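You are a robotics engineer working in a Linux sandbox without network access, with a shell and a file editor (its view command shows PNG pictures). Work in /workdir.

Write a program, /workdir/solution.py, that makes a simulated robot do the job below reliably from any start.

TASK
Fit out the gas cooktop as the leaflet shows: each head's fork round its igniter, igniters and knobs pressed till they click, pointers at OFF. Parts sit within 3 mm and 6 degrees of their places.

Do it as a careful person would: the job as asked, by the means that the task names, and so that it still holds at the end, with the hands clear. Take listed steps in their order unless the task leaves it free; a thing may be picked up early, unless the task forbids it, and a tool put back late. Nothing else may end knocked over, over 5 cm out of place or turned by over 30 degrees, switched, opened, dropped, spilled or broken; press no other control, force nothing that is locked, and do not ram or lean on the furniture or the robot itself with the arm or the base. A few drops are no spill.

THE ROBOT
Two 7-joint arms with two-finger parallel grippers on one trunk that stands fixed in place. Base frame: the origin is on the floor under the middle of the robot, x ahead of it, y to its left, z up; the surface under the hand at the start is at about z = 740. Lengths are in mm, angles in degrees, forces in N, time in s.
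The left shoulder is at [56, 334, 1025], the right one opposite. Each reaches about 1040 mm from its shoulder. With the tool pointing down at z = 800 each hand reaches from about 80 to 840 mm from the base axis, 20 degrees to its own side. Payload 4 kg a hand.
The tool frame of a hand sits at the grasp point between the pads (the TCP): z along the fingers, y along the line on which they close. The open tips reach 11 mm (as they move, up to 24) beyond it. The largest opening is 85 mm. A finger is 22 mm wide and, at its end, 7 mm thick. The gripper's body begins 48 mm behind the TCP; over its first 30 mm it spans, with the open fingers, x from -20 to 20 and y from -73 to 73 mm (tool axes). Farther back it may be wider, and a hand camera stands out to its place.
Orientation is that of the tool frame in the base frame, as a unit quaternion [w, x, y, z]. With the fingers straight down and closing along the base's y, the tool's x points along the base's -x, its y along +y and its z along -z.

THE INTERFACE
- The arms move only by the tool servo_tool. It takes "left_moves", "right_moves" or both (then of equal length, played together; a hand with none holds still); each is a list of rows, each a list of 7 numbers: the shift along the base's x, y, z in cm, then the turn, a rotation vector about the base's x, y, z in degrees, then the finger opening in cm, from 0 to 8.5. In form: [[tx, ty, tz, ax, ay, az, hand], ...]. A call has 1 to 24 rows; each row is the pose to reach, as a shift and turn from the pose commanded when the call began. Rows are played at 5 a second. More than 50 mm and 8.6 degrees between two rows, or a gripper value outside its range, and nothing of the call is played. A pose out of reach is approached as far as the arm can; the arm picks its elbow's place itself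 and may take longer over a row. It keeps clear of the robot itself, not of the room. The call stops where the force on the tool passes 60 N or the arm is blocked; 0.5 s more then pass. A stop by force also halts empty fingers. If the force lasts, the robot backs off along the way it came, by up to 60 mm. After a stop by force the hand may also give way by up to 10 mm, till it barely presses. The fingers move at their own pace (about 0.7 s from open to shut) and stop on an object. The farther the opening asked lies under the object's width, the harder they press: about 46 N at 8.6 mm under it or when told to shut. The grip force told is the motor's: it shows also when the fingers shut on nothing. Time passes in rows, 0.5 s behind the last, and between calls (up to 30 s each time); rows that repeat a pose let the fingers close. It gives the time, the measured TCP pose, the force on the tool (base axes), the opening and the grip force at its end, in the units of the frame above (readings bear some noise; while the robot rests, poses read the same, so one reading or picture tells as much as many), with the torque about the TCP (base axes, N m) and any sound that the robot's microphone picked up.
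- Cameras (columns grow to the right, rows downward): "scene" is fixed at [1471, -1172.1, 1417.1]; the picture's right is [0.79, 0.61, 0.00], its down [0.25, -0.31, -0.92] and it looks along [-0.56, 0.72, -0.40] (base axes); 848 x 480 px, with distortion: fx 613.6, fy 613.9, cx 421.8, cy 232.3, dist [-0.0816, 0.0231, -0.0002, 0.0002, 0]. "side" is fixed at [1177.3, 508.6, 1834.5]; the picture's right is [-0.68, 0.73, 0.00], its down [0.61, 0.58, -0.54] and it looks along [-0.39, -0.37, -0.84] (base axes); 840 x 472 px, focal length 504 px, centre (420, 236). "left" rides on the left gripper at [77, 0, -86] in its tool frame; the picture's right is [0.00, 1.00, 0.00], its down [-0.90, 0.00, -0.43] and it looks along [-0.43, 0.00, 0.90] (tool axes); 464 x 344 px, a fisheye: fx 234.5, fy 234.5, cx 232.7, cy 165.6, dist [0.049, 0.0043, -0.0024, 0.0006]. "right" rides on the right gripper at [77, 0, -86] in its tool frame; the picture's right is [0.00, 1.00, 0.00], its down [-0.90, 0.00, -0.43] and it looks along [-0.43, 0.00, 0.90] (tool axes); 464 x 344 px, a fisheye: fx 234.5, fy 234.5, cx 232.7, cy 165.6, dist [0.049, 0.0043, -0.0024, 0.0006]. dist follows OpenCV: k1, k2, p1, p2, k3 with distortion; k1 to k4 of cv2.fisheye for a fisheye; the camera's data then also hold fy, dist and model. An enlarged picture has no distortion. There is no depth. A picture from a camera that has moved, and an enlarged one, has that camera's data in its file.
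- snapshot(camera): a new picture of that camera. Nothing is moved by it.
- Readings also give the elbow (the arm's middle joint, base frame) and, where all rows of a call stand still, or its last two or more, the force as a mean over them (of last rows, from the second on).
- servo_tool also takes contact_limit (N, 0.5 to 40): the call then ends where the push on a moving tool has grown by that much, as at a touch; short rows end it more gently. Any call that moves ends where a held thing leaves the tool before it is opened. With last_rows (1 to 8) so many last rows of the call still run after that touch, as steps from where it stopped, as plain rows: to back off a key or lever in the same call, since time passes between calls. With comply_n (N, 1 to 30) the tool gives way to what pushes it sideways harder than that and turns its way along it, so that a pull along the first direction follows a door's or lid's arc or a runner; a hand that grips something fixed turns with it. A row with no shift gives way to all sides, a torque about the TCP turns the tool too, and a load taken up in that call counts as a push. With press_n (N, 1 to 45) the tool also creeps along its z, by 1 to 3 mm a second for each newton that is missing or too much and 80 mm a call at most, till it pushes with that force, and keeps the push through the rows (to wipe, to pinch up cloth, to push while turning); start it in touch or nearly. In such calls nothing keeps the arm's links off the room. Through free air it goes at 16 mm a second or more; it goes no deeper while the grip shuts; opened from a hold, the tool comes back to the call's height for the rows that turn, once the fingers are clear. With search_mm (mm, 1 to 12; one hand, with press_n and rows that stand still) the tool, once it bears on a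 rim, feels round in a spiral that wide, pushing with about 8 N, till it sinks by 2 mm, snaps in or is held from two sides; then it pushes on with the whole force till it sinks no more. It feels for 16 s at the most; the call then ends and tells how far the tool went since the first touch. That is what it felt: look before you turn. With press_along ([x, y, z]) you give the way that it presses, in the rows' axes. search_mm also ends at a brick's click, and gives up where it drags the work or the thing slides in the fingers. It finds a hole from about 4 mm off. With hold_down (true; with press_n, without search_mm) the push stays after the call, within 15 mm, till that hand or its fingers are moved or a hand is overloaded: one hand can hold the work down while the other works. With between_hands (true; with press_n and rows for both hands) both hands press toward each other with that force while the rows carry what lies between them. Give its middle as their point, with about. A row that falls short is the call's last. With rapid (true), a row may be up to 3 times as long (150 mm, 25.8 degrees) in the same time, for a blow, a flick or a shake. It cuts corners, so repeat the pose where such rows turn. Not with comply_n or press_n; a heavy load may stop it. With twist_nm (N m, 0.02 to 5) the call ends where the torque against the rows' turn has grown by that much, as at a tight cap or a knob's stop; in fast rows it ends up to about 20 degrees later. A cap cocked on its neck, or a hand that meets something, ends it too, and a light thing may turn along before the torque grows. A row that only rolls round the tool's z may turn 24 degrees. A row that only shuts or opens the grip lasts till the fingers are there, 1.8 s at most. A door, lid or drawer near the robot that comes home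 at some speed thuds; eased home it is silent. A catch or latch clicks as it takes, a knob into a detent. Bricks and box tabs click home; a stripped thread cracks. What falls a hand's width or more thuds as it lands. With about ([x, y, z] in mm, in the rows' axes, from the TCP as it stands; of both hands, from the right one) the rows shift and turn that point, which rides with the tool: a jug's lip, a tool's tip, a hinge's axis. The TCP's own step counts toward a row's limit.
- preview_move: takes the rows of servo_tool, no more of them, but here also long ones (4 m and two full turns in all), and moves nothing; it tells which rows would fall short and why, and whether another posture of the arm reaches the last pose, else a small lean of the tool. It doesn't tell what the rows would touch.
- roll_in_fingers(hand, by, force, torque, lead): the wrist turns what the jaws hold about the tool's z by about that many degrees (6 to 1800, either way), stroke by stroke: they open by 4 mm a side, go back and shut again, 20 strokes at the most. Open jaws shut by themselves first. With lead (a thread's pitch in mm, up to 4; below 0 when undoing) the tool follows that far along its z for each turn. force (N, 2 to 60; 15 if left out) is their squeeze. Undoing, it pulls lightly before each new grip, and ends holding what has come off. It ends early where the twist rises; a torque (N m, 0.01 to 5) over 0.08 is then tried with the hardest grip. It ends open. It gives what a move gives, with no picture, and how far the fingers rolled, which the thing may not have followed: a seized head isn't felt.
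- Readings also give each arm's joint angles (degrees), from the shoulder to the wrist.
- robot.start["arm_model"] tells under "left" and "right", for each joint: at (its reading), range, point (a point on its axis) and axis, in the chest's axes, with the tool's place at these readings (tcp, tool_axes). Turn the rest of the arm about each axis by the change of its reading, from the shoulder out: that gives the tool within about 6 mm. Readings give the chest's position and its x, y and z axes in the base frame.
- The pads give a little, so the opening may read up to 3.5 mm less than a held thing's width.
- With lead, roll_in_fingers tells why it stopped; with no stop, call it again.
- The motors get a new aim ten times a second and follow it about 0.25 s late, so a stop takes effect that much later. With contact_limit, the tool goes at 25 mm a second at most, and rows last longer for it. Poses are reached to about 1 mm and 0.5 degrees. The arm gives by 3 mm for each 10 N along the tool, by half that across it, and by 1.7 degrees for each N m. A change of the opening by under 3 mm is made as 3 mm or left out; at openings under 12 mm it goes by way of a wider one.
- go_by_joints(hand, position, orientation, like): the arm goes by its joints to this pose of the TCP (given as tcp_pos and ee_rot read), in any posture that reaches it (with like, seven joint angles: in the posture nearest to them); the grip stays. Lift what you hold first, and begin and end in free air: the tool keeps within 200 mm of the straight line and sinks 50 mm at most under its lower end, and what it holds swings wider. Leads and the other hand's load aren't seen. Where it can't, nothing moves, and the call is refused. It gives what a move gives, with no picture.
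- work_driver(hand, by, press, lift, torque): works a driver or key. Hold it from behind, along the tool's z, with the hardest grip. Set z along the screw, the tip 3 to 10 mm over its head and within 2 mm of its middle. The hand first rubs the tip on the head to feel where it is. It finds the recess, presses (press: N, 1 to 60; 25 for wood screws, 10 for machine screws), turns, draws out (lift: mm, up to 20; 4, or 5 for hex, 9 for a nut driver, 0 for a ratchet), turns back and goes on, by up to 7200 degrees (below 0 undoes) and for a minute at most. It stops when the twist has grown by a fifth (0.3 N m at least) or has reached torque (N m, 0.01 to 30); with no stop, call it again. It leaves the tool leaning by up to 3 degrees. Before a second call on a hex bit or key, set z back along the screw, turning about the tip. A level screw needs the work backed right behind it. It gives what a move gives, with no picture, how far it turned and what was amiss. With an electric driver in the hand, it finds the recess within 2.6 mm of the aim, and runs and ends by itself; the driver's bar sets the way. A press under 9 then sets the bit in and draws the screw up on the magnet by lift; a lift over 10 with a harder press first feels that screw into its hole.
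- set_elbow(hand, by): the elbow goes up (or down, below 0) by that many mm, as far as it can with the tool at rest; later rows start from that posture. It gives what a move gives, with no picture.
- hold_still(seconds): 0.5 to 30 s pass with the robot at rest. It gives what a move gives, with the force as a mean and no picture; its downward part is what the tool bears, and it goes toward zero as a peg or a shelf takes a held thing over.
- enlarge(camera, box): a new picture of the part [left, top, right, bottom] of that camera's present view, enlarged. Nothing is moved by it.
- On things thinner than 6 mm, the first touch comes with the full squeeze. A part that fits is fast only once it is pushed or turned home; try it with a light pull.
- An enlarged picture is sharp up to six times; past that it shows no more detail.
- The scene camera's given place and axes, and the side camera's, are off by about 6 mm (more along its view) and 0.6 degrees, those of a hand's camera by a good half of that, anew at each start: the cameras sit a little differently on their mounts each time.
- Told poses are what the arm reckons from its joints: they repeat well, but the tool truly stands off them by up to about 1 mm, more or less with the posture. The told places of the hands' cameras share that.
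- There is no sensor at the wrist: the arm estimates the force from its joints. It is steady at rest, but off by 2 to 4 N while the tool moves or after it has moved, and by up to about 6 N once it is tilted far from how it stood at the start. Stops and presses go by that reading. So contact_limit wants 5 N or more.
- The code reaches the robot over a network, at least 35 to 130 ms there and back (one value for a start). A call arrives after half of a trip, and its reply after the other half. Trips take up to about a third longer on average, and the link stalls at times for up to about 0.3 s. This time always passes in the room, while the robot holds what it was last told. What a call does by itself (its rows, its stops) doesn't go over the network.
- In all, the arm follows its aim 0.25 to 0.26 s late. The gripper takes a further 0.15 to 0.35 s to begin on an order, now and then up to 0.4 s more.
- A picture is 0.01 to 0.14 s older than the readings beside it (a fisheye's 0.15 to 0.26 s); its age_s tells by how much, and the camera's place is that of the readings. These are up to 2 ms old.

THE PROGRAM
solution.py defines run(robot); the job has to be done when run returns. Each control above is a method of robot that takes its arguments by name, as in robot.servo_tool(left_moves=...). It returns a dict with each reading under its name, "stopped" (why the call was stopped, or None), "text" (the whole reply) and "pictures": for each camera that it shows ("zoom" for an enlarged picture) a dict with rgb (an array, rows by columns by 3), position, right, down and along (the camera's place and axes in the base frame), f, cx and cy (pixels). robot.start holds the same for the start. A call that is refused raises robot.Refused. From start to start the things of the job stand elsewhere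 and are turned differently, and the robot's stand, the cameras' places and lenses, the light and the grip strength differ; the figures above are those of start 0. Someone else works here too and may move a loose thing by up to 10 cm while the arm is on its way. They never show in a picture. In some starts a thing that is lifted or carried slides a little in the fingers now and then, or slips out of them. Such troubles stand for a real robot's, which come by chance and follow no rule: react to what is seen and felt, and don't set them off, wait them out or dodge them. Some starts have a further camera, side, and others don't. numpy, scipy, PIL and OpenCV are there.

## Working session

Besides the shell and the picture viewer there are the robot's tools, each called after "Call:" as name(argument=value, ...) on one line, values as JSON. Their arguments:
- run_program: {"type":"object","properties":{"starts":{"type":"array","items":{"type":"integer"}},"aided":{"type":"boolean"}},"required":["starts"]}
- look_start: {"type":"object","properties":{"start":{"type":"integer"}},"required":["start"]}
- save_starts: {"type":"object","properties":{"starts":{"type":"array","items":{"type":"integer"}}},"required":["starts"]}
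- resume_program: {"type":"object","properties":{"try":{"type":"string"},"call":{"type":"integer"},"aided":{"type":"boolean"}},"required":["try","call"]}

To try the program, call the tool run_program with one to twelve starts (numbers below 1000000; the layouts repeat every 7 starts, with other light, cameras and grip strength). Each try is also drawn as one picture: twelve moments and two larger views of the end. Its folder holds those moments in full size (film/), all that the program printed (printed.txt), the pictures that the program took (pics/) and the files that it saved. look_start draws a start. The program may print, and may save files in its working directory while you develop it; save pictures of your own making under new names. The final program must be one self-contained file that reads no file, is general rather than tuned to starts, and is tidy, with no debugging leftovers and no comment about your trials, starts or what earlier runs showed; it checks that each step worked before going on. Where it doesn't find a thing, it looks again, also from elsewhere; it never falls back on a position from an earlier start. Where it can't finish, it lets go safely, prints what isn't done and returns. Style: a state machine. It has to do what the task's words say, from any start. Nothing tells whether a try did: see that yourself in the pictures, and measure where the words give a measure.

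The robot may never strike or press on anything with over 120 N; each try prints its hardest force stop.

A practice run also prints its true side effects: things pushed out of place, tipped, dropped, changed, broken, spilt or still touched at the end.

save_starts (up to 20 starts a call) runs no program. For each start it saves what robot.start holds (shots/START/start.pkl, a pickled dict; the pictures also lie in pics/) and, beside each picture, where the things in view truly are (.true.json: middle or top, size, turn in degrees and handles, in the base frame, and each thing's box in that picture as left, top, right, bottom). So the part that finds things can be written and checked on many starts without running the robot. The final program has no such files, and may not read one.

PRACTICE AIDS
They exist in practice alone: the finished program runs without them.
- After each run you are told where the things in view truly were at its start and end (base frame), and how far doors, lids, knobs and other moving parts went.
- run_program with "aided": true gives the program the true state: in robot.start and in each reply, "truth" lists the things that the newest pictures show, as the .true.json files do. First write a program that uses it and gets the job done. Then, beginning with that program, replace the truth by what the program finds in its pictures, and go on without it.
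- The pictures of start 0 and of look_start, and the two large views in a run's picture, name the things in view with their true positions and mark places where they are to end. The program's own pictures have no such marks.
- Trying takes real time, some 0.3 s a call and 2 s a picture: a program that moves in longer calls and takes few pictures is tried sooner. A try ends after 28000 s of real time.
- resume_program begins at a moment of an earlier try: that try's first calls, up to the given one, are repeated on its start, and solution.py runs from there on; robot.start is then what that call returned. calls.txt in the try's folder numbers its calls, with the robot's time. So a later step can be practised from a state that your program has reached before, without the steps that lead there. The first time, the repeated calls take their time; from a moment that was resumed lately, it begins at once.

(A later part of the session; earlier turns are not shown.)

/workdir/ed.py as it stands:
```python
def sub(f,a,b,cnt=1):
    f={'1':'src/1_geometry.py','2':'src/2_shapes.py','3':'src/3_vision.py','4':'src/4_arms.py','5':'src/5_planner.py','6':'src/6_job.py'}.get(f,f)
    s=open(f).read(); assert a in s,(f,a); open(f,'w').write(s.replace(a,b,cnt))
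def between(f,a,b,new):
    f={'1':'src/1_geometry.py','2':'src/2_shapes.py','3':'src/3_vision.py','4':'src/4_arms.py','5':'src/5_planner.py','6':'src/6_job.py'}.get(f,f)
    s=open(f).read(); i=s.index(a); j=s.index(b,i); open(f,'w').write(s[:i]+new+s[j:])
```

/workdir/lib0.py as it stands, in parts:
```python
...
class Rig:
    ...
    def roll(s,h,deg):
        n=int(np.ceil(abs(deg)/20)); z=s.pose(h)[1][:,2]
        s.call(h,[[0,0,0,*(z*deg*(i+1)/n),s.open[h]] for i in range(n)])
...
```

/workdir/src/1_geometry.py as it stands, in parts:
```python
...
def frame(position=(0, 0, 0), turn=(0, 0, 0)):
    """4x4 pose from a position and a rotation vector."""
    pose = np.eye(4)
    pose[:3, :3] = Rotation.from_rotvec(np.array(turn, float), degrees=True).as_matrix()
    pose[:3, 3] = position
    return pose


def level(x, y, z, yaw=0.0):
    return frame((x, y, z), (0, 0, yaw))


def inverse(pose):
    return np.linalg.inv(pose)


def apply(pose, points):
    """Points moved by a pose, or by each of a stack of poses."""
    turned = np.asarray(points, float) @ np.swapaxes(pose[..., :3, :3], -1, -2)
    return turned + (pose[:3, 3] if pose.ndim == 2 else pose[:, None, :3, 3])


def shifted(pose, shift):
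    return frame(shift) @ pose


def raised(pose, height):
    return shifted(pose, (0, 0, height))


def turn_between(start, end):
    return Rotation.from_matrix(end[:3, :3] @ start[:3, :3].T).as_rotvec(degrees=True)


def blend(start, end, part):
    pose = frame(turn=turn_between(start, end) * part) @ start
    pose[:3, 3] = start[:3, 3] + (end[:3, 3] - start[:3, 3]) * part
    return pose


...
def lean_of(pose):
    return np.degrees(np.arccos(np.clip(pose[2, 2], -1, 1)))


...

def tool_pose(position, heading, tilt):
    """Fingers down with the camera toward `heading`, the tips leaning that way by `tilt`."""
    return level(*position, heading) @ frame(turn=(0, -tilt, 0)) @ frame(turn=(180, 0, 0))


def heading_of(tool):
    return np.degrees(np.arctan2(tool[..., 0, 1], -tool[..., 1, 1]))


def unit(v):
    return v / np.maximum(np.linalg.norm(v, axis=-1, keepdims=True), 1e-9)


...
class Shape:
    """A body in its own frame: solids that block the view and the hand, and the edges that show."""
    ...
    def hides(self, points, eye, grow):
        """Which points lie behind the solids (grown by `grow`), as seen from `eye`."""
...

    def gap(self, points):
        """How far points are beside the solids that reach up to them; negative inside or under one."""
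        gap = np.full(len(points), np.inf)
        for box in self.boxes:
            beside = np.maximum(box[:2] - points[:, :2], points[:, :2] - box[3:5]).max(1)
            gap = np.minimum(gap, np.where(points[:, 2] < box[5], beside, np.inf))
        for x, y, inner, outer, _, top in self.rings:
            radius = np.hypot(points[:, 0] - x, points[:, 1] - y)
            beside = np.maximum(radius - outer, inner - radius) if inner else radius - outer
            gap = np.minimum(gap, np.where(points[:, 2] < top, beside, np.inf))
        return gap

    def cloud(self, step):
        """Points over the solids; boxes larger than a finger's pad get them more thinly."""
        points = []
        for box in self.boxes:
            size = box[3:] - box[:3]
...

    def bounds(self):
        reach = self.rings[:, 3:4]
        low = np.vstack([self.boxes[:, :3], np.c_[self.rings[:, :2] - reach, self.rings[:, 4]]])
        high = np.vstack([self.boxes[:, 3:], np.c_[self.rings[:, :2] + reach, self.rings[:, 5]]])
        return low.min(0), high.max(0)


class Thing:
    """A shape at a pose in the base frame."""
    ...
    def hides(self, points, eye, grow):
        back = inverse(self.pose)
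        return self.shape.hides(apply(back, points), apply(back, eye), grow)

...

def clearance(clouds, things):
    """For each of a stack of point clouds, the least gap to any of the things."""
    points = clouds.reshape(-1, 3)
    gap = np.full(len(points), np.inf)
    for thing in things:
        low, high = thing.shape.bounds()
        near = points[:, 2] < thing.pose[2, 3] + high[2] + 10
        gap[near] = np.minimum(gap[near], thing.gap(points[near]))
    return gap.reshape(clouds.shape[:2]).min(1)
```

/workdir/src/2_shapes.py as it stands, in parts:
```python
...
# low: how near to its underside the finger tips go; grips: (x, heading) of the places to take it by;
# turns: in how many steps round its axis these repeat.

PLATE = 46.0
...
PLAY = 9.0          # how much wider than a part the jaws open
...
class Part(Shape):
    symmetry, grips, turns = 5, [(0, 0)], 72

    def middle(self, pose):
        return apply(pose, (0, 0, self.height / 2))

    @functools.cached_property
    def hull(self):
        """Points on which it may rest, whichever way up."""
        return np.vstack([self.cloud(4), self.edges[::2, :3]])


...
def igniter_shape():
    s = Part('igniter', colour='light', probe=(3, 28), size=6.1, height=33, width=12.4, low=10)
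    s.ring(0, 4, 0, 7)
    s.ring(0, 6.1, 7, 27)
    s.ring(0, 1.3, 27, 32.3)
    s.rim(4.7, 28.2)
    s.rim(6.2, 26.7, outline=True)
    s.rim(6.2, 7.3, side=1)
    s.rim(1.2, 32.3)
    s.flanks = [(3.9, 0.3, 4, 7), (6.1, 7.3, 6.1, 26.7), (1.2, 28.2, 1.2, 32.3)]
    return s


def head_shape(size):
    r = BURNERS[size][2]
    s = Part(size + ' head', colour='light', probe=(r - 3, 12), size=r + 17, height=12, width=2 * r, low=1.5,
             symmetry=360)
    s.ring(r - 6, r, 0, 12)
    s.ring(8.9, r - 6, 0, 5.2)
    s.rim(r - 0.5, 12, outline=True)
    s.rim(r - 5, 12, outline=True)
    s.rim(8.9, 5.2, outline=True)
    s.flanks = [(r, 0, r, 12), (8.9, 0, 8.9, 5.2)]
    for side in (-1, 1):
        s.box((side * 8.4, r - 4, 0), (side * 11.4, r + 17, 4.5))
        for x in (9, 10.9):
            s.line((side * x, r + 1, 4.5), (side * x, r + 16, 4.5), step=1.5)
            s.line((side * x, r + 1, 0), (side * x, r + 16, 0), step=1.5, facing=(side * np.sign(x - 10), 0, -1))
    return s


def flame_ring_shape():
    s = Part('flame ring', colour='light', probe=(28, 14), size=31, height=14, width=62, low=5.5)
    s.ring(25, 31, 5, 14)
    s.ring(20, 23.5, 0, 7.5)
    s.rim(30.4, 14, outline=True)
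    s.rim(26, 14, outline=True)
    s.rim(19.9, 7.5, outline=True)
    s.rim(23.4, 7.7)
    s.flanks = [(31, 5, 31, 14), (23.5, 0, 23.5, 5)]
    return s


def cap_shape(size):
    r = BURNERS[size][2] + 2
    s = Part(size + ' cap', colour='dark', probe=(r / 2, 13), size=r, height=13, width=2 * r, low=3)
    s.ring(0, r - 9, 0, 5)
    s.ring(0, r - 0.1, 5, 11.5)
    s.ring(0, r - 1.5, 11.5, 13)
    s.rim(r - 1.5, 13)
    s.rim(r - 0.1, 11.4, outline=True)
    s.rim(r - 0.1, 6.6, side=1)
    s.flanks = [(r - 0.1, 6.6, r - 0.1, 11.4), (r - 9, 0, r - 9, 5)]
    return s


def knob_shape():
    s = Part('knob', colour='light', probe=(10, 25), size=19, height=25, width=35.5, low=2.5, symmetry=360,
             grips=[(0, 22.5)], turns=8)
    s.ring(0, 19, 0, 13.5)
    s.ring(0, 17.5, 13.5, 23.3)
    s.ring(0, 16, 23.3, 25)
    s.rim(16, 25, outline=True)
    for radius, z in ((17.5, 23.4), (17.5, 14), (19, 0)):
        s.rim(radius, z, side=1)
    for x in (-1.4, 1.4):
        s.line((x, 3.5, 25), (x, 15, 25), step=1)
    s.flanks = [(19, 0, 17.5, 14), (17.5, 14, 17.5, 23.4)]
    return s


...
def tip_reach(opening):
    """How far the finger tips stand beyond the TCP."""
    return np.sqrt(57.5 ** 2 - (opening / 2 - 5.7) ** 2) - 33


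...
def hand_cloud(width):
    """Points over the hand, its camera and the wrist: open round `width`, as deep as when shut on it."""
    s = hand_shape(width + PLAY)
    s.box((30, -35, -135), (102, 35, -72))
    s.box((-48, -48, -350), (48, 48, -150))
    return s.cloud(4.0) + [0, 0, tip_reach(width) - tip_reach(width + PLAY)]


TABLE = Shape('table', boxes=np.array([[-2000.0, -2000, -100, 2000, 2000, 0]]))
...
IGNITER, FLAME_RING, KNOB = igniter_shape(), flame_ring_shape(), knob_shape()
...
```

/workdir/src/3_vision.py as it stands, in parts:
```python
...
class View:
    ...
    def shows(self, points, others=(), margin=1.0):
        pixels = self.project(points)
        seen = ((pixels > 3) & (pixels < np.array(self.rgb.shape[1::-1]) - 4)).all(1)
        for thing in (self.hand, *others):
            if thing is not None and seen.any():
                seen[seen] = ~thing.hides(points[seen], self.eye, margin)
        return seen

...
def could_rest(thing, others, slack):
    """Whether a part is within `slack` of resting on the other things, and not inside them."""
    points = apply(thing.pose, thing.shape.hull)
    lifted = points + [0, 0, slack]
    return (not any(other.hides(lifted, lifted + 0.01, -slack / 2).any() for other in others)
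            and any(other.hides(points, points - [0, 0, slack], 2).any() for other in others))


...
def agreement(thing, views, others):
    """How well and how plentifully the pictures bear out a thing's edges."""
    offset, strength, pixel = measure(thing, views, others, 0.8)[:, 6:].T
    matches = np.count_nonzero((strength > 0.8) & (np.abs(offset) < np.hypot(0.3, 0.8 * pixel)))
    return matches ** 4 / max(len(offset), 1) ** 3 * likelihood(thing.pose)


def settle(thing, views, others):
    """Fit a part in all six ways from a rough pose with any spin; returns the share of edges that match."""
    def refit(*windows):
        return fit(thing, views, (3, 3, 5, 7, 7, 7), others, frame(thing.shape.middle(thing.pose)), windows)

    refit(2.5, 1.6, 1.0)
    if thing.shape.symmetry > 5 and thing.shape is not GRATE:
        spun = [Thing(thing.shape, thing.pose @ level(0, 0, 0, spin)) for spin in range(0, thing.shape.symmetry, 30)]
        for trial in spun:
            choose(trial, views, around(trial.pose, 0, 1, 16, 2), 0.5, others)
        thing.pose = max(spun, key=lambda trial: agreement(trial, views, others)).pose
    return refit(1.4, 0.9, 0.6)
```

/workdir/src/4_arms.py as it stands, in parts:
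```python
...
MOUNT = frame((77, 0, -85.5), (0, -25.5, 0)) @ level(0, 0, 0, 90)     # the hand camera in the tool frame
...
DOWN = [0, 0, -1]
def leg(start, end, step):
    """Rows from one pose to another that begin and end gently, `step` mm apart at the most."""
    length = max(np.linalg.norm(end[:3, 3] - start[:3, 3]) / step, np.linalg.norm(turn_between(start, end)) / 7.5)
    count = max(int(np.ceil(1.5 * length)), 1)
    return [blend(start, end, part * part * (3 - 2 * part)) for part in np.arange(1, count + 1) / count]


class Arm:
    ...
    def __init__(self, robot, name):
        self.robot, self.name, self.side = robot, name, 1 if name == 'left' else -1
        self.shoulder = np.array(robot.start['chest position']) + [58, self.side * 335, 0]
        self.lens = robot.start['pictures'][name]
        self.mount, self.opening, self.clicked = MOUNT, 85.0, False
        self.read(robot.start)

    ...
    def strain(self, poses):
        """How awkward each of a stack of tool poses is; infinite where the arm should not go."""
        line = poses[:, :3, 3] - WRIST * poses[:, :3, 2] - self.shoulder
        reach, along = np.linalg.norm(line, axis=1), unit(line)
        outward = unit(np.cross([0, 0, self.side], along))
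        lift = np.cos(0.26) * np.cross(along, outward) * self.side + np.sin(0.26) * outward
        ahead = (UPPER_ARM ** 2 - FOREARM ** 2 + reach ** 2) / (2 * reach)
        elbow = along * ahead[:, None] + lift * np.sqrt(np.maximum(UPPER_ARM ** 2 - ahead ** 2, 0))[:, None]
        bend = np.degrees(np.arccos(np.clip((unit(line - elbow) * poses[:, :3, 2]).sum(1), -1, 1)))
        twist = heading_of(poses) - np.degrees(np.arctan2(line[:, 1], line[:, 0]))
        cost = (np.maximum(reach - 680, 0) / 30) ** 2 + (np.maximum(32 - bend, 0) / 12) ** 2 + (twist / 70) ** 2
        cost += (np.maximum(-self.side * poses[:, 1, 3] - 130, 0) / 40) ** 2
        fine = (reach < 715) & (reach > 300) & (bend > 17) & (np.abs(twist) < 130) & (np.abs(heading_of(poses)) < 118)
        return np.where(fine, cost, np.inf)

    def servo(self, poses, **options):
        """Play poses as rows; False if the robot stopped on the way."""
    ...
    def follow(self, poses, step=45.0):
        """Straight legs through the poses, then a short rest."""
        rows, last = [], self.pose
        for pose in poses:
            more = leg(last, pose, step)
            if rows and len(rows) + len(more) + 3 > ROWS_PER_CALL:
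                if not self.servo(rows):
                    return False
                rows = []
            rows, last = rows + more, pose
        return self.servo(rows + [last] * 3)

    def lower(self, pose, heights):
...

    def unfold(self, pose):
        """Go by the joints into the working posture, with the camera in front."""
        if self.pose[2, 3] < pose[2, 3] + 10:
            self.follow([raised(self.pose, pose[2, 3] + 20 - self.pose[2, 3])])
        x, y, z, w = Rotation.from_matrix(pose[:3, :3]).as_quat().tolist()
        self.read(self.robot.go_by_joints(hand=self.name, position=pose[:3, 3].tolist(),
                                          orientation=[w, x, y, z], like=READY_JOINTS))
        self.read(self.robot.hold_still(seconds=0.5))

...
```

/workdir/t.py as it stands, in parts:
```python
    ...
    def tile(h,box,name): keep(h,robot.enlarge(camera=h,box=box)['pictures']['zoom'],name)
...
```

```bash
cd /workdir && python3 - <<'E'
from ed import *
# ---- geometry
sub('1',"def unit(v):",'''def tilt_of(tool):
    return np.degrees(np.arctan2(tool[..., 2, 0], -tool[..., 2, 2]))


def eased(tools, part=1.0):
    """Tool poses with their tilt brought back into the usual range, or so much of the way."""
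    change = (np.clip(tilt_of(tools), 0, 35) - tilt_of(tools)) * part
    tools = tools.copy()
    tools[..., :3, :3] @= Rotation.from_rotvec(np.multiply.outer(change, [0, 1, 0]), degrees=True).as_matrix()
    return tools


def unit(v):''')
between('1',"    def gap(self, points):\n        \"\"\"Like Shape.gap","def clearance",'''    def gap(self, points):
        """Like Shape.gap, for points that are near; only in rough steps if the thing is tipped over."""
        gap = np.full(len(points), np.inf)
        low, high = self.shape.bounds
        corners = apply(self.pose, list(itertools.product(*zip(low, high))))
        near = (points < corners.max(0) + [20, 20, 2]).all(1) & (points[:, :2] > corners.min(0)[:2] - 20).all(1)
        if lean_of(self.pose) < 20:
            gap[near] = self.shape.gap(apply(inverse(self.pose), points[near]))
            return gap
        for grow, value in ((9, 7), (5, 3), (1.3, 0)):
            near[near] = self.hides(points[near], points[near] + [0, 0, 500], grow)
            gap[near] = value
        return gap


''')
sub('1',"""        low, high = thing.shape.bounds()
        near = points[:, 2] < thing.pose[2, 3] + high[2] + 10
        gap[near] = np.minimum(gap[near], thing.gap(points[near]))
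""","""        near = points[:, 2] < thing.pose[2, 3] + thing.shape.bounds[1].max() + 20
        gap[near] = np.minimum(gap[near], thing.gap(points[near]))
""")
sub('1',"    def bounds(self):","    @functools.cached_property\n    def bounds(self):")
# ---- shapes
sub('2',"# turns: in how many steps round its axis these repeat.\n","""# turns: in how many steps round its axis these repeat; bands: heights at which to take it when it has fallen;
# leans: how it may lean when it is let go, and still come to stand.
""")
sub('2',"symmetry, grips, turns = 5, [(0, 0)], 72","symmetry, grips, turns, bands, leans = 5, [(0, 0)], 72, [], (0, 30, 60)")
sub('2',"width=12.4, low=10)","width=12.4, low=10,\n             bands=[12, 19, 23], leans=[0])")
sub('2',"             symmetry=360)\n","             symmetry=360, bands=[6, 9.5])\n")
sub('2',"width=62, low=5.5)","width=62, low=5.5, bands=[10])")
sub('2',"width=2 * r, low=3)","width=2 * r, low=3, bands=[8])")
sub('2',"grips=[(0, 22.5)], turns=8)","grips=[(0, 22.5)], turns=8, bands=[9, 18], leans=(0, 25))")
# ---- vision
sub('3',"""        thing.pose = max(spun, key=lambda trial: agreement(trial, views, others)).pose
""","""        thing.pose = max(spun, key=lambda trial: (could_rest(trial, others, 4), agreement(trial, views, others))).pose
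""")
sub('3',"""                seen[seen] = ~thing.hides""","""                seen[seen] = ~thing.hides""")
sub('3',"if thing is not None and seen.any():","if thing is not None and thing.shape is not TABLE and seen.any():")
# ---- arms
sub('4',"self.mount, self.opening, self.clicked = MOUNT, 85.0, False","self.mount, self.opening, self.clicked, self.snags = MOUNT, 85.0, False, []")
sub('4',"""        fine = (reach < 715) & (reach > 300) & (bend > 17) & (np.abs(twist) < 130) & (np.abs(heading_of(poses)) < 118)
        return np.where(fine, cost, np.inf)
""","""        for snag in self.snags:
            alike = (poses[:, :3, :3] * snag[:3, :3]).sum((1, 2)) > 2.9
            cost += 5 * alike * (np.linalg.norm(poses[:, :2, 3] - snag[:2, 3], axis=1) < 30)
        fine = (reach < 715) & (reach > 300) & (bend > 17) & (bend < 112)
        return np.where(fine & (np.abs(twist) < 125) & (np.abs(heading_of(poses)) < 112), cost, np.inf)
""")
sub('4',"""        \"\"\"How awkward each of a stack of tool poses is; infinite where the arm should not go.\"\"\"""","""        \"\"\"How awkward each of a stack of tool poses is; infinite where the arm should not go.

        Poses like one at which something went wrong (a snag) count as more awkward.\"\"\"""")
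sub('4',"""        \"\"\"Straight legs through the poses, then a short rest.\"\"\"""","""        \"\"\"Straight legs through the poses, then a short rest; True if the hand arrived.\"\"\"""")
sub('4',"""        return self.servo(rows + [last] * 3)
""","""        return self.servo(rows + [last] * 3) and alike(self.pose, last, 6, 4)
""")
sub('4',"alike = (poses","parallel = (poses"); sub('4',"5 * alike *","5 * parallel *")
sub('1',"def tool_pose(",'''def alike(a, b, distance, angle):
    return np.linalg.norm((a - b)[:3, 3]) < distance and np.linalg.norm(turn_between(a, b)) < angle


def tool_pose(''')
sub('4',"    def unfold(",'''    def stroke(self, shift):
        """Draw the finger tips sideways over what they touch, pressing on it lightly."""
        self.servo(leg(self.pose, shifted(self.pose, shift), 4) + [shifted(self.pose, shift)] * 3,
                   press_n=6, press_along=DOWN)

    def unfold(''')
E
cat > src/5_planner.py <<'E'
# ---------------------------------------------------------------- planning

TILTS = np.arange(0, 36, 5)
LOOK = 70.0         # how far over a part the hand looks at it
TIPS = 5.0          # the opening at which the two finger tips are used as one


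def tool_costs(arms, tools, cloud, things):
    """What it costs each arm to come straight down to each of a stack of tool poses: [arm, pose]."""
    slope, tilt = np.degrees(np.arcsin(np.abs(tools[:, 2, 1]).clip(0, 1))), tilt_of(tools)
    costs = np.full((len(arms), len(tools)), np.inf)
    sound = (slope < 14) & (tilt > -37) & (tilt < 83)
    if sound.any():
        tools, high = tools[sound], raised(tools[sound], LOOK)
        tilting = [eased(high, part) for part in np.linspace(0, 1, 6)]
        strains = np.array([(arm.strain(tools) + np.max([arm.strain(p) for p in tilting], 0)) / 2 for arm in arms])
        for batch in np.array_split(np.flatnonzero(np.isfinite(strains).any(0)), 1 + len(tools) // 500):
            clouds = apply(tools[batch], cloud)
            over = clouds[..., 2] - clouds[..., 2].min(1, keepdims=True)
            clouds[..., 2] -= np.minimum(0.3 * over, 8) + 0.5
            gap = clearance(clouds, things)
            strains[:, batch] += np.where(gap > 1, np.maximum(10 - gap, 0) ** 2 / 16, np.inf)
        costs[:, sound] = strains + (slope[sound] / 8) ** 2 + ((tilt[sound] - tilt_of(tilting[-1])) / 25) ** 2
    return costs


class Grasps:
    """The ways to take a standing part, as tool poses in its frame: [turn about its axis, grip and tilt]."""

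    def __init__(self, shape):
        self.cloud = hand_cloud(shape.width)
        corner = frame((11, 0, -tip_reach(shape.width)))
        ways = [level(x, 0, shape.low, heading) @ tool_pose((0.18 * tilt - 11, 0, 0), 0, tilt) @ corner
                for x, heading in shape.grips for tilt in TILTS]
        self.poses = np.array([[level(0, 0, 0, turn * 360 / shape.turns) @ way for way in ways]
                               for turn in range(shape.turns)])
        own = clearance(apply(self.poses.reshape(-1, 4, 4), self.cloud) - [0, 0, 4], [Thing(shape, np.eye(4))])
        tilts = np.tile(((TILTS - 12) / 16) ** 2, len(shape.grips))
        self.own = np.where(own.reshape(shape.turns, -1) > 1.2, tilts, np.inf)

    def costs(self, arms, pose, things):
        """The cost of each grasp of the part at this pose among these things: [arm, turn, way]."""
        costs = tool_costs(arms, (pose @ self.poses).reshape(-1, 4, 4), self.cloud, things)
        return costs.reshape(len(arms), *self.own.shape) + self.own / 2


def pairings(pick, place):
    """The best grasp for both ends of a move, for each turn of the part at its end: costs and indices."""
    total = np.array([pick + np.roll(place, -turn, axis=1) for turn in range(pick.shape[1])])
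    total = total.reshape(len(total), -1)
    return total.min(1), np.transpose(np.unravel_index(total.argmin(1), pick.shape))


def plan_righting(part, arms, things, spots):
    """How to stand a fallen part up on one of the spots, or else lay it so that this can be done next.

    Returns the cost, the arm, the grasp and the pose in which the part is let go."""
    shape, lean, cloud = part.shape, lean_of(part.pose), hand_cloud(part.shape.width)
    slope = part.pose[2 if 3 < lean < 170 else 1]
    downhill = np.degrees(np.arctan2(-slope[1], -slope[0]))
    grasps = np.array([level(0, 0, z, downhill + turn) @ tool_pose((0, 0, 0), 0, tilt)
                       @ frame((across, 0, depth - tip_reach(shape.width)))
                       for turn in range(0, 360, 180 if lean > 25 else 20) for z in shape.bands
                       for tilt in range(-180, 180, 10) for across, depth in ((0, 8), (0, 4), (-7, 3.5), (7, 3.5))])

    def costs(poses, wanted):
        """[pose, arm, grasp] for poses that differ only in their place and their turn about the vertical."""
        wanted = wanted & (np.abs(tilt_of(poses[0] @ grasps) - 23) < 60)
        wanted[wanted] = clearance(apply(poses[0] @ grasps[wanted], cloud), [Thing(shape, poses[0])]) > 1.2
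        result = np.full((len(poses), len(arms), len(grasps)), np.inf)
        for row, pose in zip(result, poses):
            row[:, wanted] = tool_costs(arms, pose @ grasps[wanted], cloud, things)
        return result

    def set_down(end_lean):
        attitude = frame(turn=(0, end_lean, 0)) @ level(0, 0, 0, -downhill)
        attitude = shifted(attitude, -np.r_[shape.middle(attitude)[:2], apply(attitude, shape.hull)[:, 2].min()])
        return [spot @ level(0, 0, 0, yaw) @ attitude for spot in spots for yaw in range(0, 360, 30)]

    def standing(wanted):
        return np.vstack([costs(set_down(end_lean), wanted) + end_lean / 12 for end_lean in leans])

    leans, every = shape.leans if lean > 25 else [0], np.ones(len(grasps), bool)
    pick, ends = costs([part.pose], every)[0], [pose for end_lean in leans for pose in set_down(end_lean)]
    cheap = pick.min(0) < (np.inf if lean > 25 else pick.min() + 2)
    total = pick + standing(cheap)
    if lean > 25 and cheap.any() and not np.isfinite(total.min()):
        ends = set_down(90)
        lying = costs(ends, every)
        onward = (lying + standing(np.isfinite(lying).any((0, 1))).min(0)).min((1, 2))
        total = pick + lying + np.minimum(onward, 50)[:, None, None]
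    end, arm, grasp = np.unravel_index(total.argmin(), total.shape)
    return total.min(), arms[arm], grasps[grasp], ends[end]


def plan_drag(part, arms, things):
    """How to draw a part that can't be taken toward more room: the cost, the arm, its pose and its stroke."""
    hull, middle, axis = apply(part.pose, part.shape.hull), part.shape.middle(part.pose), part.pose[:3, 2]
    shifts = strokes = np.array([level(0, 0, 0, yaw)[:3, 0] * 30 for yaw in range(0, 360, 30)])
    if part.shape is IGNITER and lean_of(part.pose) > 45:
        along = unit(axis * [1, 1, 0])
        steps, axes = np.array([*itertools.product((-35, 0, 35), (-6, 0, 6))]), [along, np.cross(along, DOWN)]
        shifts, strokes = steps @ axes, steps * [1, 2] @ axes       # what rolls goes half as far as the tips
    solid = [thing for thing in things if thing.shape is not TABLE]
    room = [clearance(hull + [0, 0, 3] + shifts[:, None] * share, solid).clip(-30, 25) for share in (0, 0.5, 1)]
    gain = np.where(room[1] > np.minimum(room[0], 1) - 1.5, room[2] - room[0], -np.inf)
    stroke, tops = strokes[gain.argmax()], hull[hull[:, 2] > hull[:, 2].max() - 1]
    tops = tops[::1 + len(tops) // 12]
    tops = tops + 3 * unit((middle - tops) * [1, 1, 0])
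    ways = [(0, -8), (0, 0), (0, 8), (15, 10), (30, 10)]
    tools = np.array([tool_pose(top, heading, tilt) @ frame((across, 0, -tip_reach(TIPS)))
                      for top in tops for heading in range(-105, 106, 15) for tilt, across in ways])
    costs = sum(tool_costs(arms, shifted(tools, stroke * share), hand_cloud(TIPS - PLAY), things) for share in (0, 1))
    costs = costs + tilt_of(tools) / 5
    arm, tool = np.unravel_index(costs.argmin(), costs.shape)
    return costs.min() if gain.max() > 1 else np.inf, arms[arm], tools[tool], stroke


def plan_views(spot, distance, count, arms, things):
    """An arm, and tool poses from which its camera sees a spot from different sides, with little in the way."""
    ring = spot + np.array([level(0, 0, 0, yaw)[:3, 0] * distance / 12 for yaw in range(0, 360, 45)])
    aims = [MOUNT @ frame(turn=(up, 0, 0)) @ frame(turn=(0, aside, 0)) @ frame((0, 0, distance))
            for up in (10, 22) for aside in (-18, 0, 18)]
    turned = [(tool_pose(spot, heading, tilt), aim) for heading in range(-75, 76, 25) for tilt in (0, 12, 24, 35)
              for aim in aims]
    tools = np.array([pose @ frame(-aim[:3, 3]) for pose, aim in turned])
    eyes = (tools @ MOUNT)[:, :3, 3]
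    hidden = [np.any([thing.hides(ring, eye, 0) for thing in things], 0).mean() for eye in eyes]
    sides = unit(eyes - spot)
    costs = tool_costs(arms, raised(tools, -15), hand_cloud(85 - PLAY), things)
    plans = []
    for arm, cost in zip(arms, costs + 12 * np.array(hidden) + 4 * (1 - sides[:, 2])):
        total, poses = 0, []
        for _ in range(count):
            total, best = total + min(cost.min(), 99), cost.argmin()
            poses += [tools[best]] if np.isfinite(cost[best]) else []
            cost = np.where(sides @ sides[best] > np.cos(0.38), np.inf, cost)
        plans.append((total, arm, poses))
    return min(plans, key=lambda plan: plan[0])[1:]


def route(start, end, cloud, things):
    """The lowest way from one tool pose to another that keeps the cloud clear: up, across and down."""
    def clear(a, b):
        count = 2 + int(max(np.linalg.norm((b - a)[:3, 3]) / 10, np.linalg.norm(turn_between(a, b)) / 4))
        poses = np.array([blend(a, b, part) for part in np.linspace(0, 1, count)])
        return clearance(apply(poses, cloud) - [0, 0, 14], things).min() > 10

    def at(pose, height):
        return raised(pose, max(height - pose[2, 3], 0))

    ends = np.array([start, end])
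    first, last = [[] if alike(pose, eased(pose), 1, 5) else [eased(pose)] for pose in ends]
    middle = tool_pose(ends[:, :3, 3].mean(0), heading_of(ends).mean(), tilt_of(eased(ends)).mean())
    direct = [middle] if np.ptp(heading_of(ends)) > 150 else []
    for height, by in itertools.product(ends[:, 2, 3].min() + np.arange(0, 330, 15),
                                        (direct, [shifted(middle, (80, 0, 0))])):
        corners = [at(corner, height) for corner in (start, *first, *by, *last, end)]
        if all(clear(a, b) for a, b in zip(corners, corners[1:])):
            break
    way = [start, *corners, end]
    return [b for a, b in zip(way, way[1:]) if not np.allclose(a, b)]


E
cat t12.py
```

```text
exec(open('/workdir/dev.py').read().replace('[1-3]','[1-6]'))
TN={'pan grate':GRATE,'burner knob':KNOB,'wok ring':WOK_RING,'flame ring':FLAME_RING,'igniter':IGNITER,**{k+' burner head':HEADS[k] for k in BURNERS},**{k+' burner cap':CAPS[k] for k in BURNERS}}
LEAF={0:(394,-75),1:(398,3),2:(419,-26),3:(400,0),4:(420,-27),5:(425,-120),6:(423,34)}
class R: pass
def world(s):
    r=R(); r.start=pickle.load(open(f'shots/{s}/start.pkl','rb')); j=Job(r)
    for t in things(s):
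        if t['name']=='gas cooktop': j.cooktop.pose=level(*t['centre'][:2],786,t['yaw']); continue
        sh=TN[t['name']]; p=next(p for p in j.parts if p.shape is sh and p.pose is None)
        p.pose=level(*t['centre'][:2],746.5 if sh is IGNITER else 740,t['yaw'])@level(0,-8.5 if 'head' in sh.name else 0,0)
    for p in j.parts:
        if p.pose is None: p.pose=level(695,275,746.5) if p.shape is IGNITER else level(790,440,740,110)
    j.rack.pose=level(740,275,740); j.leaflet.pose=level(LEAF[s][0]+15,LEAF[s][1],740,90)
    return j
if __name__=='__main__':
  for s in map(int,sys.argv[1:]):
    j=world(s); print('start',s)
    for k in range(25):
        t0=time.time()
        if j.choose_move()!=j.approach: break
        m=j.move; a=m.part.pose@m.grasp; b=j.goal(); t1=time.time()
        cloud=np.vstack([hand_cloud(m.part.shape.width-PLAY),apply(m.held,m.part.shape.cloud(8))]); w=route(raised(a,20),raised(b,m.seat.entry+30),cloud,j.things(m.part))
        print('  %-14s %-10s %-5s cost %.1f tilt %2.0f head %4.0f %4.0f'%(m.seat.name,m.part.shape.name[-10:],m.arm.name,m.cost,180-lean_of(a),heading_of(a),heading_of(b)),a[:3,3].round(),[int(p[2,3]) for p in w],'%.1fs %.1fs'%(t1-t0,time.time()-t1))
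        m.part.pose=j.place(m.seat,m.turn); m.seat.part=m.part
    print([s.name for s in j.seats if not s.part])
```

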